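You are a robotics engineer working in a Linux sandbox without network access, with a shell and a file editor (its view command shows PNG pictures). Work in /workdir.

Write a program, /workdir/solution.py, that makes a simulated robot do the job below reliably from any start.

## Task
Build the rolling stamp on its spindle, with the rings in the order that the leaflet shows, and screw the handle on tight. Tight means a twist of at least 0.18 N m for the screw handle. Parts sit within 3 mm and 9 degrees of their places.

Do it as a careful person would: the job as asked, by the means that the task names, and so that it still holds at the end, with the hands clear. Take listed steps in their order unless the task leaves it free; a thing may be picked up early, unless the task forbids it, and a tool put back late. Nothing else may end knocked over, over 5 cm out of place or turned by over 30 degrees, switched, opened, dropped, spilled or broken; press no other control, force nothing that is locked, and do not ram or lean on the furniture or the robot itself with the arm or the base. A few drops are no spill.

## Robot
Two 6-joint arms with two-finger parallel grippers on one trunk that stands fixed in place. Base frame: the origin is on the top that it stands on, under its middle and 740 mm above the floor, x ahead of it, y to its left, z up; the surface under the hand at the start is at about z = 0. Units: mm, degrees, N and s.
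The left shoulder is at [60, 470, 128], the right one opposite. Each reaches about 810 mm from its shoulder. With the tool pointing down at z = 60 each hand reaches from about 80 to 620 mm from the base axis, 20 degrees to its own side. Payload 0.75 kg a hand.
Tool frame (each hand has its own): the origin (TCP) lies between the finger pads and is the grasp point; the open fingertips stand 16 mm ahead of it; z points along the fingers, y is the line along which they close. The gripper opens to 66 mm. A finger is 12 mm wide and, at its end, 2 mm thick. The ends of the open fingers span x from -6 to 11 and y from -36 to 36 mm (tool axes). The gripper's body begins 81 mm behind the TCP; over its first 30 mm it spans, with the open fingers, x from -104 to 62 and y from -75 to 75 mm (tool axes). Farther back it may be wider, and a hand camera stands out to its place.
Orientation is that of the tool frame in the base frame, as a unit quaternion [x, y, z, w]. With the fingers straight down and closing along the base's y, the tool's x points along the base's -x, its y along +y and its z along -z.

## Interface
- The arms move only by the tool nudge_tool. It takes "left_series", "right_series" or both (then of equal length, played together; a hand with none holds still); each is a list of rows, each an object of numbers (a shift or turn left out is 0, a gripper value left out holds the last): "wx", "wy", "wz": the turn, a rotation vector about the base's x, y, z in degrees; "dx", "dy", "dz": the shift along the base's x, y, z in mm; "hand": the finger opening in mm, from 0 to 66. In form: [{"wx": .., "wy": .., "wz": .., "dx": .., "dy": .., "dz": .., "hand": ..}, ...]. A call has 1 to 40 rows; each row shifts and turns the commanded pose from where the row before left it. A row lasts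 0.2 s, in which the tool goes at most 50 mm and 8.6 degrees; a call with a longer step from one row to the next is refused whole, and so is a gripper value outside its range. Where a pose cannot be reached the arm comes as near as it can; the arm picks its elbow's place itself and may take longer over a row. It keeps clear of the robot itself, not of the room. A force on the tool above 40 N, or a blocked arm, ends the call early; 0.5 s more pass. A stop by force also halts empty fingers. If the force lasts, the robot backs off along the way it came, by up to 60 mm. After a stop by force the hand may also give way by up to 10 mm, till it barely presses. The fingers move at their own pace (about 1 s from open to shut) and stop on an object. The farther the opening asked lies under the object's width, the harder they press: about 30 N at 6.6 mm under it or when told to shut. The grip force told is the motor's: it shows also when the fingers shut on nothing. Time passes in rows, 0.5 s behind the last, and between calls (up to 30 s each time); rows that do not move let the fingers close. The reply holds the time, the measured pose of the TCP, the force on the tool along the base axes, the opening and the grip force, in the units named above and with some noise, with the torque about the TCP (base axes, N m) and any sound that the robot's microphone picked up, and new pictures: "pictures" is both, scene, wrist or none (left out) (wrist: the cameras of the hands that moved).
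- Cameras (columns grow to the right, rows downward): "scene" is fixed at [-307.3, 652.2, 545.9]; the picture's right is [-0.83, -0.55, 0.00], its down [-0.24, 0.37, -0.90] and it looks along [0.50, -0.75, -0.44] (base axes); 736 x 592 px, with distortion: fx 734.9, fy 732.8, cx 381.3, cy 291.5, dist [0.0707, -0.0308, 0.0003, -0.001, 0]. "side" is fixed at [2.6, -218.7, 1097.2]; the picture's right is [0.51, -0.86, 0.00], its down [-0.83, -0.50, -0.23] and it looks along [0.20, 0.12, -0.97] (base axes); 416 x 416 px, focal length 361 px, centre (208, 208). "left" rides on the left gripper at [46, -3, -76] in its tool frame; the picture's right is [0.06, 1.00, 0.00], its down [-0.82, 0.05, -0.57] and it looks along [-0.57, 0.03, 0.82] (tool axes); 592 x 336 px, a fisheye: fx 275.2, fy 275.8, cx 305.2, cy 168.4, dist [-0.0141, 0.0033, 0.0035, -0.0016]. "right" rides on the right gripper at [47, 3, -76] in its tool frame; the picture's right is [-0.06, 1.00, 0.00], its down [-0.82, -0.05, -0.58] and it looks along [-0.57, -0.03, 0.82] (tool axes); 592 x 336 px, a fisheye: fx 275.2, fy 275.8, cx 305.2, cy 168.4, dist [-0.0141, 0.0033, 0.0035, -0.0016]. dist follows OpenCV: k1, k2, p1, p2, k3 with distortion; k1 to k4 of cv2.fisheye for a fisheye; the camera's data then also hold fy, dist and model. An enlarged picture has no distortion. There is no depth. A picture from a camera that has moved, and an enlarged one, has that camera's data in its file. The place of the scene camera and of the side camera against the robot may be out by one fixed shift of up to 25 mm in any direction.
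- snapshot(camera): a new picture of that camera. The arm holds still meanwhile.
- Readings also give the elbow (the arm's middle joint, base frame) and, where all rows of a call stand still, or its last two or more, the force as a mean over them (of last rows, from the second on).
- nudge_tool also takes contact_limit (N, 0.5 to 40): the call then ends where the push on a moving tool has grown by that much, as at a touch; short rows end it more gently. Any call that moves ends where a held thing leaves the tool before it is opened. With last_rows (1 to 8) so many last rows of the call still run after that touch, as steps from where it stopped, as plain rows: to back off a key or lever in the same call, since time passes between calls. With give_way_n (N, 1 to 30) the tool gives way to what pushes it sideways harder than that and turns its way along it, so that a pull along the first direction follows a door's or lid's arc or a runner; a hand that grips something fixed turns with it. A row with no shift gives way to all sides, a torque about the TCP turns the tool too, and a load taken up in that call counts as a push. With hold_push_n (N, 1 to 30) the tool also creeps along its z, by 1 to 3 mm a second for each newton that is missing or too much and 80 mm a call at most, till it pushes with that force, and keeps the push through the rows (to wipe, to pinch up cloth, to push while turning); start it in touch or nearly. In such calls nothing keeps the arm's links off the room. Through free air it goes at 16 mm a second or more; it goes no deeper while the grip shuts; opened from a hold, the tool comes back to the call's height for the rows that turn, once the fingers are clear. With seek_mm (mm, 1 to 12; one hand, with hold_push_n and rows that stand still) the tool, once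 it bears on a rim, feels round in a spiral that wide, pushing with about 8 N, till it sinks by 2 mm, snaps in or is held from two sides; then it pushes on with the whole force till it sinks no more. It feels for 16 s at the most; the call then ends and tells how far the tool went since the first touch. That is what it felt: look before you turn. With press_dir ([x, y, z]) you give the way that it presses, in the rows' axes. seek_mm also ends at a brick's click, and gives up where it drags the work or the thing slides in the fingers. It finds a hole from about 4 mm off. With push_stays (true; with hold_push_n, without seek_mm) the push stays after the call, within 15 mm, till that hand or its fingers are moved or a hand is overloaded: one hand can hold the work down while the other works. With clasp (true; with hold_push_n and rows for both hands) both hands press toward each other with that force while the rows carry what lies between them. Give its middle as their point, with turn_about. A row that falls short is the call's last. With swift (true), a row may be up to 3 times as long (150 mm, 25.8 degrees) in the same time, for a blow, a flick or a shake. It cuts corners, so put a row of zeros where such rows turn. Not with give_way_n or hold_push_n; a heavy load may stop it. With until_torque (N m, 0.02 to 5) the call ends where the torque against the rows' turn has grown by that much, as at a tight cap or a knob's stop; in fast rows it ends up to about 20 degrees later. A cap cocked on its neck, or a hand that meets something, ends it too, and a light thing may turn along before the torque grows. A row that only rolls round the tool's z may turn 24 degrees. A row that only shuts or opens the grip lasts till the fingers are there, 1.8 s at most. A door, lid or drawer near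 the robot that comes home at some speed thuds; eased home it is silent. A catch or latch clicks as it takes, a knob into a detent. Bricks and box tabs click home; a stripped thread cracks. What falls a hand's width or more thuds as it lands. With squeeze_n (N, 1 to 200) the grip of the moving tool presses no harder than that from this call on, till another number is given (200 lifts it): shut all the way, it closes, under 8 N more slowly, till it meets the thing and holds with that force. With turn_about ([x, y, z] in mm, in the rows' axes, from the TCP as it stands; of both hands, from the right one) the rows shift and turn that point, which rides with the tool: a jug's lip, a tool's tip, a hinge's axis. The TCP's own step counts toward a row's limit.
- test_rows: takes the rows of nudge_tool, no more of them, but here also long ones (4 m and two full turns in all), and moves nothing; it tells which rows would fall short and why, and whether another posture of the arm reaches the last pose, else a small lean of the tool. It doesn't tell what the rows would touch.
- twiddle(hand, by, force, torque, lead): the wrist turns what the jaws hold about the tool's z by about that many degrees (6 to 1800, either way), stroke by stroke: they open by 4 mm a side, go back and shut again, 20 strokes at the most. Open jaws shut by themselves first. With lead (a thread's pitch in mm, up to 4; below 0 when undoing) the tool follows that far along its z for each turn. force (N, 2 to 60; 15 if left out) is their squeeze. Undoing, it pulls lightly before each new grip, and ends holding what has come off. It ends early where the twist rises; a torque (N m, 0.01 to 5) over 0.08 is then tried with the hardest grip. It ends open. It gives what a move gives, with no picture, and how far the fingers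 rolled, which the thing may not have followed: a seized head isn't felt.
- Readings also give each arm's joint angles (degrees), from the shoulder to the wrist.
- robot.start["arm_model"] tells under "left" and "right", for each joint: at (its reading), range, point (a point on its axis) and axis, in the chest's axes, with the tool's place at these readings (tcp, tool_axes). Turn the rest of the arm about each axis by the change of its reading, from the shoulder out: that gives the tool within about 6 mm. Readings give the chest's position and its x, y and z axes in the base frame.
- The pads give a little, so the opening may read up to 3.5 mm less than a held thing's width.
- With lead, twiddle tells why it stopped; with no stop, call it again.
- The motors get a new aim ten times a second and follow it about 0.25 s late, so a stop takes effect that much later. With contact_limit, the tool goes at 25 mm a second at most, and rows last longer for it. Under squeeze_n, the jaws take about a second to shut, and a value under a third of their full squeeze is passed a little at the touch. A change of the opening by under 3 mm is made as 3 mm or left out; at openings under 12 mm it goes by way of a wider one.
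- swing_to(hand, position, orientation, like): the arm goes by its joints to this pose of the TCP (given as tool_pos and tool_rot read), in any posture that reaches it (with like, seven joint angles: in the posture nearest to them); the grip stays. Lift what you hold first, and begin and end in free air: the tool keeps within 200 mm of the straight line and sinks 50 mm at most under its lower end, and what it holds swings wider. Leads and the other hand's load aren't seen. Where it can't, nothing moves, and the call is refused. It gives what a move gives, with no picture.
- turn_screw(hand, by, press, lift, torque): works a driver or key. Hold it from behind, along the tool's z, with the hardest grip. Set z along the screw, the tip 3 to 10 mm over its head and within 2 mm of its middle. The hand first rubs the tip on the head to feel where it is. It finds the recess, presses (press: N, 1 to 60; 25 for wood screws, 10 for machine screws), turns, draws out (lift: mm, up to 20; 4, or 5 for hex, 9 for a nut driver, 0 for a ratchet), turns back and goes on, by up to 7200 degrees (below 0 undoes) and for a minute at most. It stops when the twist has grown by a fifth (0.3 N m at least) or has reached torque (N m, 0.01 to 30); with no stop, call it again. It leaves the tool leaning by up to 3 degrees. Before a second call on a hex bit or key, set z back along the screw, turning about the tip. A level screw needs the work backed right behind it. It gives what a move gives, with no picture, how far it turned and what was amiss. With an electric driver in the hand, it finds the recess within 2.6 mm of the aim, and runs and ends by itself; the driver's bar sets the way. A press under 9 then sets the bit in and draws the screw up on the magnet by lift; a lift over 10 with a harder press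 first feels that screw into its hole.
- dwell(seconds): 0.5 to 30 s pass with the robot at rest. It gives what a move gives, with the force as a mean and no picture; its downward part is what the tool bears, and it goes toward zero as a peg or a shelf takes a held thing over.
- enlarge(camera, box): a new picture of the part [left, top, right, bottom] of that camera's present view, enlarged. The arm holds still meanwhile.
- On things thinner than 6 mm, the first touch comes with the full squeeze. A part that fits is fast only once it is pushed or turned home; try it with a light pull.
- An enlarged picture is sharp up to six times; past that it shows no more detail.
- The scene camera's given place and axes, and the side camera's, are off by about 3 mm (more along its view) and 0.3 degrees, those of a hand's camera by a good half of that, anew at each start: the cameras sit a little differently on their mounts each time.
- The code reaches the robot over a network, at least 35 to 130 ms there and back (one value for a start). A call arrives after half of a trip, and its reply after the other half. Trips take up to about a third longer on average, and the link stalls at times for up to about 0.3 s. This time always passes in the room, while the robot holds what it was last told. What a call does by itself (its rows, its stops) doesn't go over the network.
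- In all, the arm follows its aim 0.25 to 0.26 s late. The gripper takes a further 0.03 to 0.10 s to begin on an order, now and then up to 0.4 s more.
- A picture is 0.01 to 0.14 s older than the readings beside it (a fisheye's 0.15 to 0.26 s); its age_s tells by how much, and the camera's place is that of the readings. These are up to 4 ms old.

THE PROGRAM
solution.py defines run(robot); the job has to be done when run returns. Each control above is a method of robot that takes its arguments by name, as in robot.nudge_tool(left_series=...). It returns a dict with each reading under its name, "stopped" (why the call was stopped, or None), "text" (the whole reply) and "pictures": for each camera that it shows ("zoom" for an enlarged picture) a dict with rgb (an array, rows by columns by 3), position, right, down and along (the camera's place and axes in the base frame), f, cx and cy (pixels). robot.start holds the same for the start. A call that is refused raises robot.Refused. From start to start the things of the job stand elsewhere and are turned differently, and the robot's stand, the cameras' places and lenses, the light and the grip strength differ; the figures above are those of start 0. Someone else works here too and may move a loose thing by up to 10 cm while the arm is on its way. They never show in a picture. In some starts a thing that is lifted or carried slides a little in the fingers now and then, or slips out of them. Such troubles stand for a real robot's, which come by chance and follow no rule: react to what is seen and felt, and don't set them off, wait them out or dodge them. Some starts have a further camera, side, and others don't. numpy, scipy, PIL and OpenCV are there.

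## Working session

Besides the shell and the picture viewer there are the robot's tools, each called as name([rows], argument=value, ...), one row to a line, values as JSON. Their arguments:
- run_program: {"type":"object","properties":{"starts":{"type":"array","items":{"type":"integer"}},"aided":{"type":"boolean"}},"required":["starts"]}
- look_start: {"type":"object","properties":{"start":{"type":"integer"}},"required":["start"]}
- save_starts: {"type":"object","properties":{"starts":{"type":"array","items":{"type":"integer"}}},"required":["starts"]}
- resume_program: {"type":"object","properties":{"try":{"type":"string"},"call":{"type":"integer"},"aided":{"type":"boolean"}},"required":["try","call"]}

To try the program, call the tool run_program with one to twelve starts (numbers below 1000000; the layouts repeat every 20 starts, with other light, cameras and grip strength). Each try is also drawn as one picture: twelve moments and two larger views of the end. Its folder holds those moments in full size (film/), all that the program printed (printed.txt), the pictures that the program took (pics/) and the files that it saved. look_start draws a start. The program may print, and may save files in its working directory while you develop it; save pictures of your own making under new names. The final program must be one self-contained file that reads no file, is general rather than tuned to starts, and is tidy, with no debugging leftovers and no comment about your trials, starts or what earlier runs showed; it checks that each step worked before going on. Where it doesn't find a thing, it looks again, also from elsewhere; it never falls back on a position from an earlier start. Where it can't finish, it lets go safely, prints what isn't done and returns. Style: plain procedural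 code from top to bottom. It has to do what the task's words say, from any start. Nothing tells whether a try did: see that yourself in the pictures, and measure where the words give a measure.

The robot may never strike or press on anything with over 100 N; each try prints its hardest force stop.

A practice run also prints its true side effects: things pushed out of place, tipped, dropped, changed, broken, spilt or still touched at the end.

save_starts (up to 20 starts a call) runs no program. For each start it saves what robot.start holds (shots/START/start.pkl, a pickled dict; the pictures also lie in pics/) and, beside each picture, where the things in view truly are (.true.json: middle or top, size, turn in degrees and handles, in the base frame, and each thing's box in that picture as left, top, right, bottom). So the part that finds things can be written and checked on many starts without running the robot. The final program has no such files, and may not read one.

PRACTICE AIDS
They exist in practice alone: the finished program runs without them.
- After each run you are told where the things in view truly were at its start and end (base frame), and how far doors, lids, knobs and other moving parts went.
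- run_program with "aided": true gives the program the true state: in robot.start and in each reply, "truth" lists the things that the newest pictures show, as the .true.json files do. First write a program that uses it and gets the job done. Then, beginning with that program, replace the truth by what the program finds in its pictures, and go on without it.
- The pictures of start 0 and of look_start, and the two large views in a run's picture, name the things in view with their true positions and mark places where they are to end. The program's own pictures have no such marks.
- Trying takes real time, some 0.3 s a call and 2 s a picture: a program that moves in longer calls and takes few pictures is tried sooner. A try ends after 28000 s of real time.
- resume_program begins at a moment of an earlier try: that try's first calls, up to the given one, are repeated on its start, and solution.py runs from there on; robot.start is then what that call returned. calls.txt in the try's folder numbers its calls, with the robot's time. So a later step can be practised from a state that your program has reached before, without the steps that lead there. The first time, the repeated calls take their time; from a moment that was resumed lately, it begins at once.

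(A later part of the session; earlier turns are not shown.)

```bash
cd /workdir && ls && wc -l src/*.py && cat build.sh && cat src/00_head.py src/10_geom.py src/20_motion.py
```

```text
__pycache__
bak
build.sh
dev
layouts.txt
lg.sh
pics
runs
shots
solution.py
src
start0
v
   69 src/00_head.py
  157 src/10_geom.py
  259 src/20_motion.py
  317 src/30_vision.py
  290 src/40_survey.py
  311 src/50_discs.py
  140 src/60_handle.py
  156 src/70_screw.py
   94 src/80_job.py
   19 src/90_main.py
   31 src/dbg.py
 1843 total
#!/bin/bash
# dev build: all library parts, then the given main file(s), then the debug wrapper
cd /workdir
for f in src/[0-8]*.py; do cat $f; echo; echo; done > /tmp/lib.py; cat /tmp/lib.py "$@" src/dbg.py > solution.py
python3 -m py_compile solution.py && wc -l solution.py
"""Build the rolling stamp: rings and spacers in the leaflet's order, then the screw handle.

Both hand cameras survey the table, which also calibrates the arms. Every part is
measured again before it is gripped, in the hand, and after it has been let go.
Lengths are in mm and angles in degrees; poses are 4 x 4 matrices in the base frame.
"""
import itertools

import cv2
import numpy as np
from scipy.optimize import least_squares
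from scipy.sparse.csgraph import dijkstra
from scipy.spatial.transform import Rotation

HANDS = ("left", "right")
UP = np.array([0.0, 0.0, 1.0])

# The parts, about their middles. A rim is (z, radius, sides), a solid or wall (from z, to z,
# radius, sides); a round one has 0 sides, and a hexagon's radius goes to its flats.
HUES = {"red": 2, "orange": 26, "yellow": 48, "green": 122, "blue": 221, "purple": 274}
RING = {"radius": 24.0, "height": 14.0, "width": 50.0, "bore": (7.45, 6), "solid": [(-7, 7, 24, 0)],
        "rims": [(7, 24, 0), (7, 7.45, 6)]}
SPACER = {"radius": 18.0, "height": 8.0, "width": 35.0, "bore": (8.7, 0), "solid": [(-4, 4, 18, 0)],
          "rims": [(4, 18, 0), (4, 8.7, 0), (-4, 18, 0), (-4, 8.7, 0)]}
HANDLE = {"radius": 22.0, "height": 66.0, "width": 26.0, "solid": [(-33, -27, 22, 0), (-27, 31, 13, 6), (31, 33, 11, 6)],
          "rims": [(-33, 22, 0), (-27, 22, 0), (31, 13, 6), (33, 11, 6)], "walls": [(-33, -27, 22, 0), (-27, 31, 13, 6)]}

# The rings as the leaflet prints them: hue, least saturation and greatest value, on paper of value 200.
INKS = {"red": (359, 0.38, 135), "orange": (18, 0.43, 160), "yellow": (42, 0.46, 165),
        "green": (122, 0.22, 115), "blue": (225, 0.35, 135), "purple": (269, 0.25, 125)}
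LEAFLET_HALF, DRAWING_ASIDE = 210.0, -81.0   # half its width, and where its drawing of the stamp stands

# The work board, and the heights on the spindle that stands in it.
BOARD_TOP = 9.0
BOARD_FROM_SPINDLE = np.array([[-120.0, -330.0], [200.0, 330.0]])
STAND_RADIUS, STAND_TOP, FOOT_RADIUS = 43.0, 49.0, 50.0
SEAT_TOP, SHAFT_TOP, STUD_TOP = 79.0, 203.0, 215.0
STAND = {"solid": [(9, 13, 50, 0), (13, 49, 43, 0), (49, 73, 13, 6), (73, 79, 22, 0), (79, 203, 7, 6)],
         "rims": [(13, 50, 0), (49, 43, 0), (79, 22, 0)], "walls": [(13, 49, 43, 0)]}
TIP = {"solid": [(-130, -20, 7, 6), (-20, -12, 5, 6), (-12, -1, 3, 0)],   # the shaft, from the stud's top
       "rims": [(-12, 5.1, 6), (-0.9, 3, 0)], "walls": [(-70, -20, 7, 6), (-12, -1, 3, 0)]}

# The edges of the open fingers as the hand's camera sees them, in the tool frame.
FINGERS = {"lines": [np.array(line) * [1, side, 1] for side in (-1, 1) for line in (
    [(7.8, 33, 16.65), (-2.15, 33, 16.65)], [(-2.15, 33, 16.65), (-6.35, 33, -8)], [(7.8, 34.5, 16.65), (12.65, 42, -5)])]}

# The arms: half the dead band of each joint, how far each sags when stretched out, and the
# usual tilt of the tool against a ring or spacer.
PLAY = np.array([0.25, 0.65, 0.5, 0.3, 0.35, 0.2])
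SAG = np.array([0.0, 0.9, 0.3, 0.0, 0.1, 0.0])
TILT = 30.0
HANDLE_LEANS = (20, 38, 45, 55, 65, 80, 95, 110, 125)   # between the fingers and the handle's axis
ROW = ("dx", "dy", "dz", "wx", "wy", "wz")

# The screw: how far the stud enters before the thread takes, its pitch, and the twist to reach (N m),
# which leaves room above the 0.18 N m asked for the noise of the reading.
LEAD_IN, PITCH, TIGHT = 6.0, 1.0, 0.33

# The survey's views, as over_table() takes them.
VIEWS = [(10, 240, 280, 65, -25), (20, 180, 260, -20, -20), (45, 380, 300, -70, -25), (75, 440, 300, -75, 5),
         (90, 450, 280, -75, -20), (100, 230, 260, 25, -25), (100, 280, 280, 80, -25), (85, 430, 260, 35, 30),
         (55, 410, 260, 45, -20), (35, 450, 260, 80, 25)]
TABLE_MIDDLE, TABLE_HALF = np.array([220.0, 0.0, 18.0]), (340, 460)


class Failed(Exception):
    """A step that could not be done."""


# ---------------------------------------------------------------- geometry

def norm(v):
    return np.linalg.norm(v, axis=-1)


def unit(v):
    v = np.asarray(v, float)
    return v / np.maximum(norm(v), 1e-12)[..., None]


def wrap(angle, period=360.0):
    return (angle + period / 2) % period - period / 2


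def heading(angle):
    """Level unit vector(s) at this angle from the x axis."""
    a = np.radians(angle)
    return np.stack([np.cos(a), np.sin(a), np.zeros_like(a)], -1)


def bearing(v):
    return np.degrees(np.arctan2(v[..., 1], v[..., 0]))


def between(a, b):
    return np.degrees(np.arccos(np.clip(unit(a) @ unit(b), -1, 1)))


def turn(vector):
    return Rotation.from_rotvec(np.array(vector, float), degrees=True).as_matrix()


def turn_of(R):
    return Rotation.from_matrix(R).as_rotvec(degrees=True)


def pose(R=np.eye(3), p=(0, 0, 0)):
    T = np.zeros(np.shape(R)[:-2] + (4, 4))
    T[..., :3, :3], T[..., :3, 3], T[..., 3, 3] = R, p, 1
    return T


def inverse(T):
    return np.linalg.inv(T)


def carry(T, points):
    return np.asarray(points, float) @ T[:3, :3].T + T[:3, 3]


def shifted(T, by):
    return pose(T[..., :3, :3], T[..., :3, 3] + by)


def moved(T, change):
    """T shifted by change[:3] and turned about its own origin by change[3:], in base axes."""
    return pose(turn(change[3:]) @ T[:3, :3], T[:3, 3] + change[:3])


def moved_about(point, change):
    """The motion that shifts a point by change[:3] and turns about it by change[3:]."""
    return moved(pose(p=point), change) @ pose(p=-point)


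def spun(angle):
    return pose(turn([0, 0, angle]))


def tipped_onto(a, b):
    """The smallest rotation that takes direction a to direction b."""
    return turn(unit(np.cross(a, b)) * between(a, b))


def tool_axes(yaw, tilt):
    """Fingers down, leaning out along yaw by tilt, with the camera behind them."""
    return turn([0, 0, yaw]) @ turn([0, -tilt, 0]) @ np.diag([-1.0, 1.0, -1.0])


def straight(A, B, step=30.0, angle=6.0):
    """Poses on the straight way from A to B, without A."""
    d, w = B[:3, 3] - A[:3, 3], turn_of(B[:3, :3] @ A[:3, :3].T)
    n = int(max(1, np.ceil(norm(d) / step), np.ceil(norm(w) / angle)))
    return [pose(turn(w * k / n) @ A[:3, :3], A[:3, 3] + d * k / n) for k in range(1, n + 1)]


# ---------------------------------------------------------------- arm kinematics

def make_arm(start, hand):
    """Link sizes from the arm model. Joints are counted alike on both arms."""
    model, used = start["arm_model"][hand], [0, 1, 3, 4, 5, 6]
    point = np.array(model["point"])[used]
    mirror = np.sign(model["axis"][0][2])
    upper = point[2] - point[1]
    out = upper @ heading(mirror * model["at"][0])
    return {
        "hand": hand,
        "signs": np.array([mirror, 1, 1, mirror, 1, mirror]),
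        "shoulder": point[1] + UP * start["chest position"][2],
        "lengths": (norm(upper), norm(point[4] - point[2]), norm(model["tcp"] - point[4])),
        "bend": np.degrees(np.arctan2(out, upper[2])) - model["at"][1],
        "offset": np.zeros(6),   # true joint angles less their readings
        "base": np.eye(4),       # how the whole arm stands off its nominal place
        "mount": np.eye(4),      # how the camera sits off its nominal place, in the tool frame
        "by_fingers": np.eye(4), # the same, as the sight of the fingers alone tells it
        "errors": np.zeros(18),  # offset, mount and base, as adjust() counts them
        "free": None,            # the pixels that the open fingers leave free
        "slack": np.zeros(6),    # where in its dead band each joint's aim lies, -1 to 1
        "held": None,            # the part in the hand, with its pose in the tool frame
    }


def links(arm, q):
    """Elbow, wrist and tool pose at the joint angles q (one set or many)."""
    q = np.asarray(q, float)
    upper, fore, hand = arm["lengths"]
    lean = np.radians(q[..., 1] + arm["bend"])[..., None]
    elbow = arm["shoulder"] + upper * (np.sin(lean) * heading(q[..., 0]) + np.cos(lean) * UP)
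    F = Rotation.from_euler("ZY", np.stack([q[..., 0], q[..., 1] + q[..., 2]], -1), degrees=True).as_matrix()
    R = F @ Rotation.from_euler("ZYZ", q[..., 3:], degrees=True).as_matrix()
    wrist = elbow + fore * F[..., 2]
    return carry(arm["base"], elbow), carry(arm["base"], wrist), arm["base"] @ pose(R, wrist + hand * R[..., 2])


def forward(arm, q):
    return links(arm, q)[2]


def joints_for(arm, T):
    """Joint angles for the tool pose(s) T, elbow up; a pose out of reach gives a straight arm."""
    upper, fore, hand = arm["lengths"]
    T = inverse(arm["base"]) @ T
    v = T[..., :3, 3] - hand * T[..., :3, 2] - arm["shoulder"]
    d = norm(v)
    at_shoulder = np.degrees(np.arccos(np.clip((upper ** 2 + d ** 2 - fore ** 2) / (2 * upper * d), -1, 1)))
    at_elbow = np.degrees(np.arccos(np.clip((d ** 2 - upper ** 2 - fore ** 2) / (2 * upper * fore), -1, 1)))
    swing = bearing(v)
    lean = np.degrees(np.arccos(v[..., 2] / d)) - at_shoulder
    F = Rotation.from_euler("ZY", np.stack([swing, lean + at_elbow], -1), degrees=True).as_matrix()
    W = np.swapaxes(F, -1, -2) @ T[..., :3, :3]
    wrist = np.degrees([np.arctan2(W[..., 1, 2], W[..., 0, 2]), np.arccos(np.clip(W[..., 2, 2], -1, 1)),
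                        np.arctan2(W[..., 2, 1], -W[..., 2, 0])])
    return np.stack([swing, lean - arm["bend"], at_elbow + arm["bend"], *wrist], -1)


def joint_room(arm, q):
    """Degrees left to the nearest joint limit or awkward posture.

    The upper arm may not lean back far over the table's ends, where a wall can stand.
    """
    q = np.asarray(q, float)
    back = 300 * np.sin(np.radians(-q[..., 1])) * np.abs(np.sin(np.radians(q[..., 0])))
    return np.min([140 - np.abs(q[..., 0]), q[..., 1] + 45, 66 - q[..., 1], q[..., 2] - 24, 165 - q[..., 2],
                   125 - np.abs(q[..., 3]), q[..., 4] - 14, 123 - q[..., 4], 171 - np.abs(q[..., 5]),
                   (62 - back) / 2], axis=0)


# ---------------------------------------------------------------- clearance

def hand_spheres(arm, opening, ignore):
    """Spheres (x, y, z, radius) in the tool frame round the fingers, the gripper and its load."""
    finger = [(2.5, 1.5, 9, 6), (2, 5, -4, 8), (0, 11, -20, 13), (0, 18, -42, 19), (0, 20, -65, 20)]
    spheres = [(x, side * (opening / 2 + y), z, r) for side in (-1, 1) for x, y, z, r in finger]
    spheres += [(0, y, -103, 26) for y in (-54, -27, 0, 27, 54)]
    spheres += [(48, 0, -82, 16), (-87, 0, -116, 31), (-45, 0, -130, 20), (0, 0, -150, 35), (0, 0, -200, 38)]
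    if arm["held"] and "held" not in ignore:
        spheres += [(*place[:4],) for place in bulk(arm["held"])]
    return np.array(spheres, float)


def posts(world, ignore=()):
    """Everything that stands on the table, as upright cylinders (x, y, radius, top)."""
    found = [(0, 0, 52, 52), (0, 0, 40, 115)]
    found += [(60, y, r, top) for y in (-470, 470) for r, top in ((104, 22), (78, 85), (55, 150))]
    if "spindle" in world:
        x, y = world["spindle"]
        found += [(x, y, FOOT_RADIUS, 14), (x, y, STAND_RADIUS, STAND_TOP)]
        found += [(x, y, 26, world["top"])] * ("stack" not in ignore) + [(x, y, 9, STUD_TOP)] * ("shaft" not in ignore)
    for part in world["loose"]:
        if not any(part is other for other in ignore):
            found += [(x, y, r, z + rise) for x, y, z, r, rise in bulk(part)]
    return np.array(found, float)


def bulk(part):
    """Upright cylinders (x, y, z, radius, half height) round a loose part."""
    T, shape = part["pose"], part["shape"]
    if shape is HANDLE:
        return [(*carry(T, [0, 0, z]), r, r) for z, r in ((-30, 22), (-8, 16), (8, 16), (22, 16))]
    lean = np.hypot(T[0, 2], T[1, 2])
    return [(*T[:3, 3], shape["radius"] + 1.5, shape["height"] / 2 + shape["radius"] * lean)]


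def on_board(world, points):
    """How far inside the board's rim these points lie (below 0: outside)."""
    local = (np.asarray(points)[..., :2] - world["spindle"]) @ turn([0, 0, world["yaw"]])[:2, :2]
    return np.minimum(local - BOARD_FROM_SPINDLE[0], BOARD_FROM_SPINDLE[1] - local).min(-1)


def off_leaflet(world, points):
    """How far these points lie from the leaflet, which leans behind the board."""
    local = (points[..., :2] - world["spindle"]) @ turn([0, 0, world["yaw"]])[:2, :2]
    before = (BOARD_FROM_SPINDLE[1, 0] + 14 + 0.5 * points[..., 2] - local[..., 0]) * 0.89
    beside = np.abs(local[..., 1] - world["leaflet"][0]) - world["leaflet"][1]
    return np.where((before > 0) & (beside > 0), np.hypot(before, beside), np.maximum(before, beside))


def clearance(world, arm, q, opening=66.0, ignore=()):
    """The smallest gap between the arm and the room, for each set of joint angles."""
    elbow, wrist, T = links(arm, np.atleast_2d(q))
    spheres = hand_spheres(arm, opening, ignore)
    P = np.einsum("nij,sj->nsi", T[:, :3, :3], spheres[:, :3]) + T[:, None, :3, 3]
    P = np.concatenate([P, elbow[:, None] + (wrist - elbow)[:, None] * np.linspace(0, 0.85, 7)[:, None]], 1)
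    radius = np.r_[spheres[:, 3], [32] * 7]
    things = posts(world, ignore)
    out = norm(P[:, :, None, :2] - things[:, :2]) - things[:, 2]
    over = P[:, :, None, 2] - things[:, 3]
    gap = np.where((out > 0) & (over > 0), np.hypot(out, over), np.maximum(out, over)).min(-1)
    pole = unit([-210, 0, 650])
    from_foot = P - [0, 0, 110]
    gap = np.minimum(gap, norm(from_foot - np.maximum(from_foot @ pole, 0)[..., None] * pole) - 24)
    floor = P[..., 2].copy()
    if "spindle" in world:
        floor -= BOARD_TOP * (on_board(world, P) > -radius)
        gap = np.minimum(gap, off_leaflet(world, P))
    else:
        floor -= STUD_TOP
    if "floor" in ignore:
        floor[:, np.flatnonzero(spheres[:, 2] > -30)] = 1e3
    return (np.minimum(gap, floor) - radius).min(-1)


# ---------------------------------------------------------------- moving

def call(bot, control, **arguments):
    """Use one of the robot's controls, and keep the newest readings."""
    try:
        reply = getattr(bot["robot"], control)(**arguments)
    except bot["robot"].Refused as refusal:
        raise Failed(f"{control} was refused: {refusal}")
    bot["reply"] = {**bot["reply"], **reply}
    return reply


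def reading(bot, arm, name):
    return bot["reply"][f"{arm['hand']}_{name}"]


def joints_now(bot, arm):
    """The true joint angles, as far as the calibration knows them."""
    T = pose(Rotation.from_quat(reading(bot, arm, "tool_rot")).as_matrix(), reading(bot, arm, "tool_pos"))
    return joints_for(arm, arm["base"] @ T) + arm["offset"]


def tool_now(bot, arm):
    return forward(arm, joints_now(bot, arm))


def play(bot, arm, steps, rest=0, **options):
    """Play these shifts and turns, and then so many still rows. Returns why it stopped, or None."""
    rows = [dict(zip(ROW, map(float, step))) for step in [*steps, *np.zeros((rest, 6))]]
    for first in range(0, len(rows), 40):
        stopped = call(bot, "nudge_tool", **{arm["hand"] + "_series": rows[first:first + 40]}, **options)["stopped"]
        if stopped:
            note("STOP", stopped)  #DBG
            arm["slack"] = np.zeros(6)
            return stopped
    return None


def as_read(arm, q):
    """The tool pose(s) that the robot reads at these true joint angles."""
    return inverse(arm["base"]) @ forward(arm, np.array(q) - arm["offset"])


def send(bot, arm, aims, rest=0, **options):
    """Shift the arm's aim along these joint angles, from the first ones."""
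    aims = as_read(arm, aims)
    poses = [aims[0]] + [T for A, B in zip(aims, aims[1:]) for T in straight(A, B, 48, 8.3)]
    steps = [np.r_[B[:3, 3] - A[:3, 3], turn_of(B[:3, :3] @ A[:3, :3].T)] for A, B in zip(poses, poses[1:])]
    return play(bot, arm, steps, rest, **options)


def follow(bot, arm, path, rest=1, **options):
    """Go through these joint angles, aiming ahead of each joint by its dead band."""
    q = joints_now(bot, arm)
    aims = [q + PLAY * arm["slack"]]
    for goal in path:
        arm["slack"] = np.clip(arm["slack"] + 2.5 * (goal - q) / PLAY, -1, 1)
        aims.append(goal + PLAY * arm["slack"])
        q = goal
    return send(bot, arm, aims, rest, **options)


def slide(bot, arm, T, step=20.0, **options):
    """Move the tool straight to T."""
    return follow(bot, arm, joints_for(arm, np.array(straight(tool_now(bot, arm), T, step, 5))), **options)


def settle(bot, arm, T, level=0.8, height=1.2, tries=10):
    """Work the tool onto T against the joints' friction. Returns whether it got there."""
    goal = joints_for(arm, T)
    for attempt in range(tries + 1):
        q = joints_now(bot, arm)
        now = forward(arm, q)
        miss = now[:3, 3] - T[:3, 3]
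        if norm(miss[:2]) < level and abs(miss[2]) < height and norm(turn_of(now[:3, :3] @ T[:3, :3].T)) < 1:
            note("   settled", attempt, miss)  #DBG
            return True
        if attempt == tries:
            note("   unsettled", miss)  #DBG
            return False
        error = goal - q
        take_up = np.minimum(np.abs(np.sign(error) - arm["slack"]), 0.7) * PLAY
        step = 0.6 * error + np.sign(error) * np.minimum(take_up, 4 * np.maximum(np.abs(error) - 0.05, 0))
        if send(bot, arm, [q, q + step]):
            return False
        moved = joints_now(bot, arm) - q
        arm["slack"] = np.where(np.abs(moved) > 0.12, np.sign(moved),
                                np.clip(arm["slack"] + (step - moved) / PLAY, -1, 1))


def fingers(bot, arm, opening, **options):
    """Open or shut the fingers. Returns the opening that they came to."""
    call(bot, "nudge_tool", **{arm["hand"] + "_series": [{"hand": float(opening)}]}, **options)
    return reading(bot, arm, "opening")


def swept(arm, corners, step, angle):
    """Joint angles along straight lines through the corners, eased at both ends."""
    fine = np.concatenate([np.linspace(a, b, 30, endpoint=False) for a, b in zip(corners, corners[1:])] + [corners[-1:]])
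    T = forward(arm, fine)
    turns = norm(turn_of(T[1:, :3, :3] @ np.swapaxes(T[:-1, :3, :3], 1, 2)))
    cost = np.r_[0, np.cumsum(np.max([norm(np.diff(T[:, :3, 3], axis=0)) / step, turns / angle,
                                      np.abs(np.diff(fine, axis=0)).max(1) / (2 * angle)], axis=0) + 1e-9)]
    count = int(np.ceil(cost[-1])) + 2
    pace = np.cumsum(np.minimum(np.minimum(np.arange(count) + 1, count - np.arange(count)), 2.5))
    return np.stack([np.interp(pace / pace[-1] * cost[-1], cost, joint) for joint in fine.T], -1)


def route(world, arm, start, goal, opening):
    """The shortest way from start to goal, by raised postures, that keeps clear of the room."""
    def raised(q):
        """Postures above q, also drawn in toward the shoulder or pushed out from it."""
        T = forward(arm, q)
        moves = [UP * up + heading(q[0]) * out for up in (50, 110, 180, 250) for out in (0, -70, 60, -150, 130, -240)]
        poses = [shifted(T, move) for move in moves if T[2, 3] + move[2] < 380]
        return [p for p in (joints_for(arm, np.array(poses)) if poses else []) if joint_room(arm, p) > 0]

    def is_clear(a, b):
        path = np.linspace(a, b, int(np.abs(b - a).max() / 1.5) + 3)
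        places = forward(arm, path)[:, :3, 3]
        needed = np.min([np.full(len(path), 28.0)] + [gap - 2 + 0.12 * norm(places - p) for p, gap in ends], axis=0)
        return (np.all(clearance(world, arm, path, opening) > needed)
                and joint_room(arm, path).min() > min(joint_room(arm, [start, goal]).min(), 0) - 3)

    ends = [(forward(arm, q)[:3, 3], clearance(world, arm, q, opening)[0]) for q in (start, goal)]
    if is_clear(start, goal):
        return np.array([start, goal])
    high = [np.r_[q[0], lean, elbow, 0, 95, q[5]] for q in np.linspace(start, goal, 3) for lean, elbow in ((-20, 95), (0, 70), (20, 45))]
    stops = np.array([start, goal, *raised(start), *raised(goal), *raised((start + goal) / 2), *high])
    lengths = norm((stops[:, None] - stops) * [1, 1, 1, 0.4, 0.4, 0.2]) + 8
    clear = set()
    while True:
        total, before = dijkstra(lengths, indices=1, return_predecessors=True)
        if total[0] == np.inf:
            raise Failed(f"there is no clear way for the {arm['hand']} arm")
        way = [0]
        while way[-1] != 1:
            way.append(before[way[-1]])
        for i, j in zip(way, way[1:]):
            if (i, j) not in clear and not is_clear(stops[i], stops[j]):
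                lengths[i, j] = lengths[j, i] = np.inf
                break
            clear.add((i, j))
        else:
            return stops[way]


def travel(bot, world, arm, T):
    """Take the tool to T through free air."""
    way = route(world, arm, joints_now(bot, arm), joints_for(arm, T), reading(bot, arm, "opening"))
    stopped = follow(bot, arm, swept(arm, way, 30 if arm["held"] else 40, 7.5), rest=2)
    if stopped:
        raise Failed(f"the {arm['hand']} arm was stopped on its way: {stopped}")


def over_table(arm, swing, reach, height, yaw, tilt):
    """A tool pose given from the shoulder; swing and yaw count toward the table's middle."""
    side = arm["signs"][0]
    place = arm["shoulder"] * [1, 1, 0] + heading(side * swing) * reach + UP * height
    return pose(tool_axes(side * (swing + yaw), tilt), place)


def park(bot, world, arm):
    T = over_table(arm, 12, 300, 300, 0, 0)
    if np.abs(joints_now(bot, arm) - joints_for(arm, T)).max() > 6:
        travel(bot, world, arm, T)


def make_way(bot, world, arm):
    """Park the other arm."""
    park(bot, world, bot["arms"][arm["hand"] == "left"])


def strain(world, arm, poses, opening=66.0, ignore=(), margin=4.0):
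    """How awkward each of these tool poses is: 0 is at ease, inf is not possible."""
    q = joints_for(arm, poses.reshape(-1, 4, 4))
    room = joint_room(arm, q)
    cost = np.full(room.shape, np.inf)
    if (room > 2).any():
        gap = clearance(world, arm, q[room > 2], opening, ignore)
        cost[room > 2] = np.where(gap > margin, np.maximum(margin + 14 - gap, 0) ** 2 / 6, np.inf)
    return (cost + np.maximum(25 - room, 0) ** 2 / 20 + np.abs(q[:, 3]) / 12).reshape(poses.shape[:-2])
```

```bash
cd /workdir && cat src/60_handle.py dev/t28.py dev/inject.py
```

```text
# ---------------------------------------------------------------- the handle

def squared(T):
    """The handle's pose with its y level: upright if it stands, spun about its own axis if it lies."""
    if stands(T):
        return pose(turn([0, 0, bearing(T[:3, 0])]), T[:3, 3])
    across = unit(np.cross(UP, T[:3, 2]))
    return pose(np.c_[np.cross(across, T[:3, 2]), across, T[:3, 2]], T[:3, 3])


def find_handle(bot, world, near):
    """Look for the handle round a point, from more than one side if need be. Returns it, or None."""
    yaws, point = np.arange(0, 360, 15), np.r_[near[:2], 26.0]
    for distance in (220, 300, 300):
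        arm = look_at(bot, world, point, distance, (-15, 0, 15), bot["arms"], yaws)
        score, T = max(handle_in(photo(bot, arm), point, (130, 130), 2.4), key=lambda find: find[0])
        if score > 0.6:
            middle = np.r_[T[:2, 3], 26.0]
            picture = close_up(bot, arm, middle, 65)
            T, match = max((refine_handle(picture, T) for _, T in handle_in(picture, middle, (15, 15))), key=lambda fit: fit[1])
            note("handle", "%.2f %.2f" % (match, score), T[:3, 3], bearing(T[:3, 2]).round(), between(T[:3, 2], UP).round(1))  #DBG
            keep("fit", (HANDLE, T))  #DBG
            if match > 0.6:
                part = {"name": "handle", "shape": HANDLE, "pose": squared(T)}
                world["loose"] = [other for other in world["loose"] if other["shape"] is not HANDLE] + [part]
                return part
        yaws = yaws[np.abs(wrap(yaws + 90 - bearing(tool_now(bot, arm)[:3, 1]))) > 40]
    return None


def handle_grips(world, poses):
    """For each of these poses of the handle, the grips on two of its flats. The first comes along its axis."""
    ways = [pose(tool_axes(0, 0), -UP * 7)]
    ways += [pose(tool_axes(yaw, way * lean), UP * 8) for lean in HANDLE_LEANS for yaw, way in ((0, 1), (180, -1))]
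    grips = (poses[:, None] @ np.array(ways)).reshape(-1, 4, 4)
    corners = tips(grips, HANDLE["width"], opening_for(HANDLE))
    grips[:, 2, 3] += np.maximum(floor_under(world, corners, 2.5) + 2.5 - corners[..., 2], 0).max(1)
    return grips.reshape(len(poses), -1, 4, 4)


def taking_cost(world, arm, part, grips):
    """How awkward each of these grips on the handle is."""
    cost = np.where(grips[..., 2, 2] < -0.4, 0, np.inf)
    for rise, ignore, margin, weight in ((0, (part, "floor"), 2.5, 1.0), (60, (part,), 4.0, 0.5)):
        possible = np.isfinite(cost)
        if possible.any():
            cost[possible] += weight * strain(world, arm, shifted(grips[possible], UP * rise), opening_for(HANDLE), ignore, margin)
    return cost


def screwing_arm(world, arms):
    return min(arms, key=lambda arm: norm(arm["shoulder"][:2] - world["spindle"]))


def plan_handle(world, arms, part):
    """The next move toward the screwing arm holding the handle along its axis, by way of places on the board.

    Gives the arm, its grip, the handle's pose as that grip counts it, and the pose in which
    to put it down again, which is None for the last move.
    """
    clear = {**world, "loose": [other for other in world["loose"] if other is not part]}
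    spots, room = free_spots(clear, 45)
    turns = range(0, 360, 30)
    rests = np.array([[pose(turn([0, 0, spin]), spot + UP * HANDLE["height"] / 2) for spin in turns]
                      + [lying_handle(yaw, spot + UP * 18) for yaw in turns] for spot in spots])
    grips = handle_grips(clear, rests.reshape(-1, 4, 4)).reshape(*rests.shape[:2], -1, 4, 4)
    cramped = np.maximum(90 - room, 0)[:, None, None] / 10
    costs = np.array([taking_cost(clear, arm, None, grips) + cramped for arm in arms])   # by arm, spot, rest and grip
    last = HANDS.index(screwing_arm(world, arms)["hand"])
    to_go = costs[last, :, :, 0].copy()
    for _ in range(3):
        to_go[:, :12] = np.tile(to_go[:, :12].reshape(-1, 6, 2).min(1), 6)
        onward = (costs + to_go[..., None] + 40).reshape(len(arms), -1, grips.shape[2])
        to_go = np.minimum(to_go, (costs + onward.min(1)[:, None, None]).min((0, 3)))
    poses = np.array([part["pose"] @ spun(spin) for spin in (range(0, 360, 60) if stands(part["pose"]) else [0])])
    grips, after = handle_grips(world, poses), onward.min(1)
    after[last, 0] = 0
    total = np.array([taking_cost(world, arm, part, grips) for arm in arms]) + after[:, None]
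    if total.min() == np.inf:
        raise Failed("there is no way to grip the handle")
    side, spin, way = np.unravel_index(total.argmin(), total.shape)
    rest = None if (side, way) == (last, 0) else rests.reshape(-1, 4, 4)[onward[side, :, way].argmin()]
    note("handle plan", "%.0f" % total.min(), HANDS[side], way, joints_for(arms[side], grips[spin, way]), None if rest is None else (rest[:3, 3], rest[:3, 2]))  #DBG
    return arms[side], grips[spin, way], poses[spin], rest


def reach_for_handle(bot, world, arm, part, grip):
    """Go above the grip, measure the handle again and take it. Returns whether it was still there."""
    make_way(bot, world, arm)
    fingers(bot, arm, 66)
    travel(bot, world, arm, shifted(grip, UP * 60))
    planned = part["pose"]
    T, match = refine_handle(close_up(bot, arm, planned[:3, 3], 60), planned)
    note("handle close", "%.2f" % match, T[:3, 3] - planned[:3, 3], turn_of(T[:3, :3] @ planned[:3, :3].T))  #DBG
    keep("fit", (HANDLE, T))  #DBG
    if match < 0.6 or norm(T[:3, 3] - planned[:3, 3]) > 8:
        return False
    part["pose"] = squared(T)
    if stands(planned):
        part["pose"] = pose(planned[:3, :3], T[:3, 3]) @ spun(wrap(bearing(T[:3, 0]) - bearing(planned[:3, 0]), 60))
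        grip = part["pose"] @ inverse(planned) @ grip
    else:
        grip = shifted(grip, (T[:3, 3] - planned[:3, 3]) * [1, 1, 0])
    take(bot, world, arm, part, grip)
    return True


def measure_held_handle(bot, arm):
    """Measure how the handle sits in the fingers, which hold it by two flats or two corners."""
    picture = {**photo(bot, arm), "free": None, "in_hand": True}
    spin = 30 if reading(bot, arm, "opening") > HANDLE["width"] + 1.5 else 0
    held = arm["held"]["pose"] @ spun(spin)
    down = -tool_now(bot, arm)[2, :3]
    slipped = [moved(held, np.r_[down * slid, 0, swung, 0]) for slid in range(0, 35, 7) for swung in range(-36, 37, 12)]
    for size, others in ((1.0, slipped), (1.0, []), (0.45, [])):
        starts = [moved(held, size * np.array([x, 0, z, 0, lean, 0])) for lean in (0, 8, -8)
                  for x, z in ((0, 0), (0, 5), (0, -5), (5, 0), (-5, 0))]
        held, match = measure_handle(picture, starts + others, [3, 1, 3, 1.5, 6, 1.5])
    keep("fit", (HANDLE, tool_now(bot, arm) @ held))  #DBG
    held = held @ spun(-spin)
    note("held handle", "%.2f" % match, held[:3, 3] - arm["held"]["pose"][:3, 3], turn_of(held[:3, :3] @ arm["held"]["pose"][:3, :3].T), held[:3, 3], held[:3, 2])  #DBG
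    if not holding(bot, arm) or match < 0.4:
        raise Failed("the handle is not seen in the fingers")
    arm["held"]["pose"] = held


def pick_handle(bot, world):
    """Stand the handle on its flange, then take it from above. Returns the arm that holds it."""
    for _ in range(7):
        part = next((find_handle(bot, world, part["pose"][:3, 3]) for part in world["loose"] if part["shape"] is HANDLE), None)
        if part is None:
            raise Failed("the handle is not in sight")
        arm, grip, part["pose"], rest = plan_handle(world, bot["arms"], part)
        if reach_for_handle(bot, world, arm, part, grip):
            if rest is None:
                return arm
            travel(bot, world, arm, shifted(rest @ inverse(arm["held"]["pose"]), UP * 55))
            measure_held_handle(bot, arm)
            put_down(bot, world, arm, rest)
    raise Failed("the handle could not be taken up")
exec(open('/workdir/dev/base.py').read())
import time
R=pickle.load(open('runs/023_start406/rec.pkl','rb')); arms=R['keep']['arms'][0][1]
def sim(world,T,verbose=False):
    out=[]
    for n in range(5):
        part={'name':'handle','shape':HANDLE,'pose':squared(T)}; world['loose']=[part]
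        try: arm,grip,P,rest=plan_handle(world,arms,part)
        except Failed: return out+['X']
        out.append(arm['hand'][0]+('T' if rest is None else 'S' if stands(rest) else 'L'))
        if rest is None: return out
        T=rest
    return out+['?']
if __name__=='__main__':
  for k in range(20):
    tr=truth_of(k); g=lambda n:[t for t in tr if n in t['name']][0]
    sp,h=g('spindle'),g('handle')
    if k==0: print(h)
    world={'spindle':np.array(sp['centre'][:2]),'yaw':0.,'leaflet':(g('leaflet')['centre'][1]-sp['centre'][1],218),'top':203.,'loose':[]}
    note=lambda *a:N.append(a); N=[]
    t=time.time(); o=sim(world,lying_handle(h['yaw']-90 if 'yaw' in h else 0,h['centre'])); print(k,o,[(n[1],int(n[3]),n[5] and n[5][0][:2].round().tolist()) for n in N],'%.1f'%(time.time()-t))

# ---- test rig: lets go of the carried part now and then, to exercise the recovery
RATE = 0.07
class Dropper:
    def __init__(self, robot):
        self.robot = robot; self.start = robot.start; self.Refused = robot.Refused; self.last = robot.start; self.n = 0
        self.rng = np.random.default_rng(int(abs(robot.start['left_wrist_force'][0] * 1e3 + robot.start['right_wrist_force'][1] * 1e5 + robot.start['left_tool_pos'][0] * 10)))
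    def __getattr__(self, name):
        def f(**kw):
            hand = 'left' if 'left_series' in kw else 'right'
            rows = kw.get(hand + '_series', [])
            way = sum(np.linalg.norm([r.get(k, 0) for k in ('dx', 'dy', 'dz')]) for r in rows)
            opening = self.last[hand + '_opening']
            if name == 'nudge_tool' and way > 25 and 20 < opening < 55 and self.last[hand + '_grip_force'] > 8 and 'contact_limit' not in kw and self.n < 4 and self.rng.random() < RATE * (2.5 if opening < 31 else 1) * (1.5 if way > 100 else 0.7):
                k = int(self.rng.integers(1, len(rows))); self.n += 1
                part = [dict(r) for r in rows[:k + 2]]; part[k]['hand'] = min(opening + 9, 66)
                r = self.robot.nudge_tool(**{hand + '_series': part})
                note('DROP', hand, 'width', opening, 'at', r[hand + '_tool_pos'])
                print('test drop', opening, r[hand + '_tool_pos'])
                r = dict(self.robot.nudge_tool(**{hand + '_series': [{'hand': 0.0}]})); r['stopped'] = 'the held thing left the tool'
            else:
                r = getattr(self.robot, name)(**kw)
            if 'clock' in r: self.last = r
            return r
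        return f
_run2 = run
def run(robot): _run2(Dropper(robot))
```

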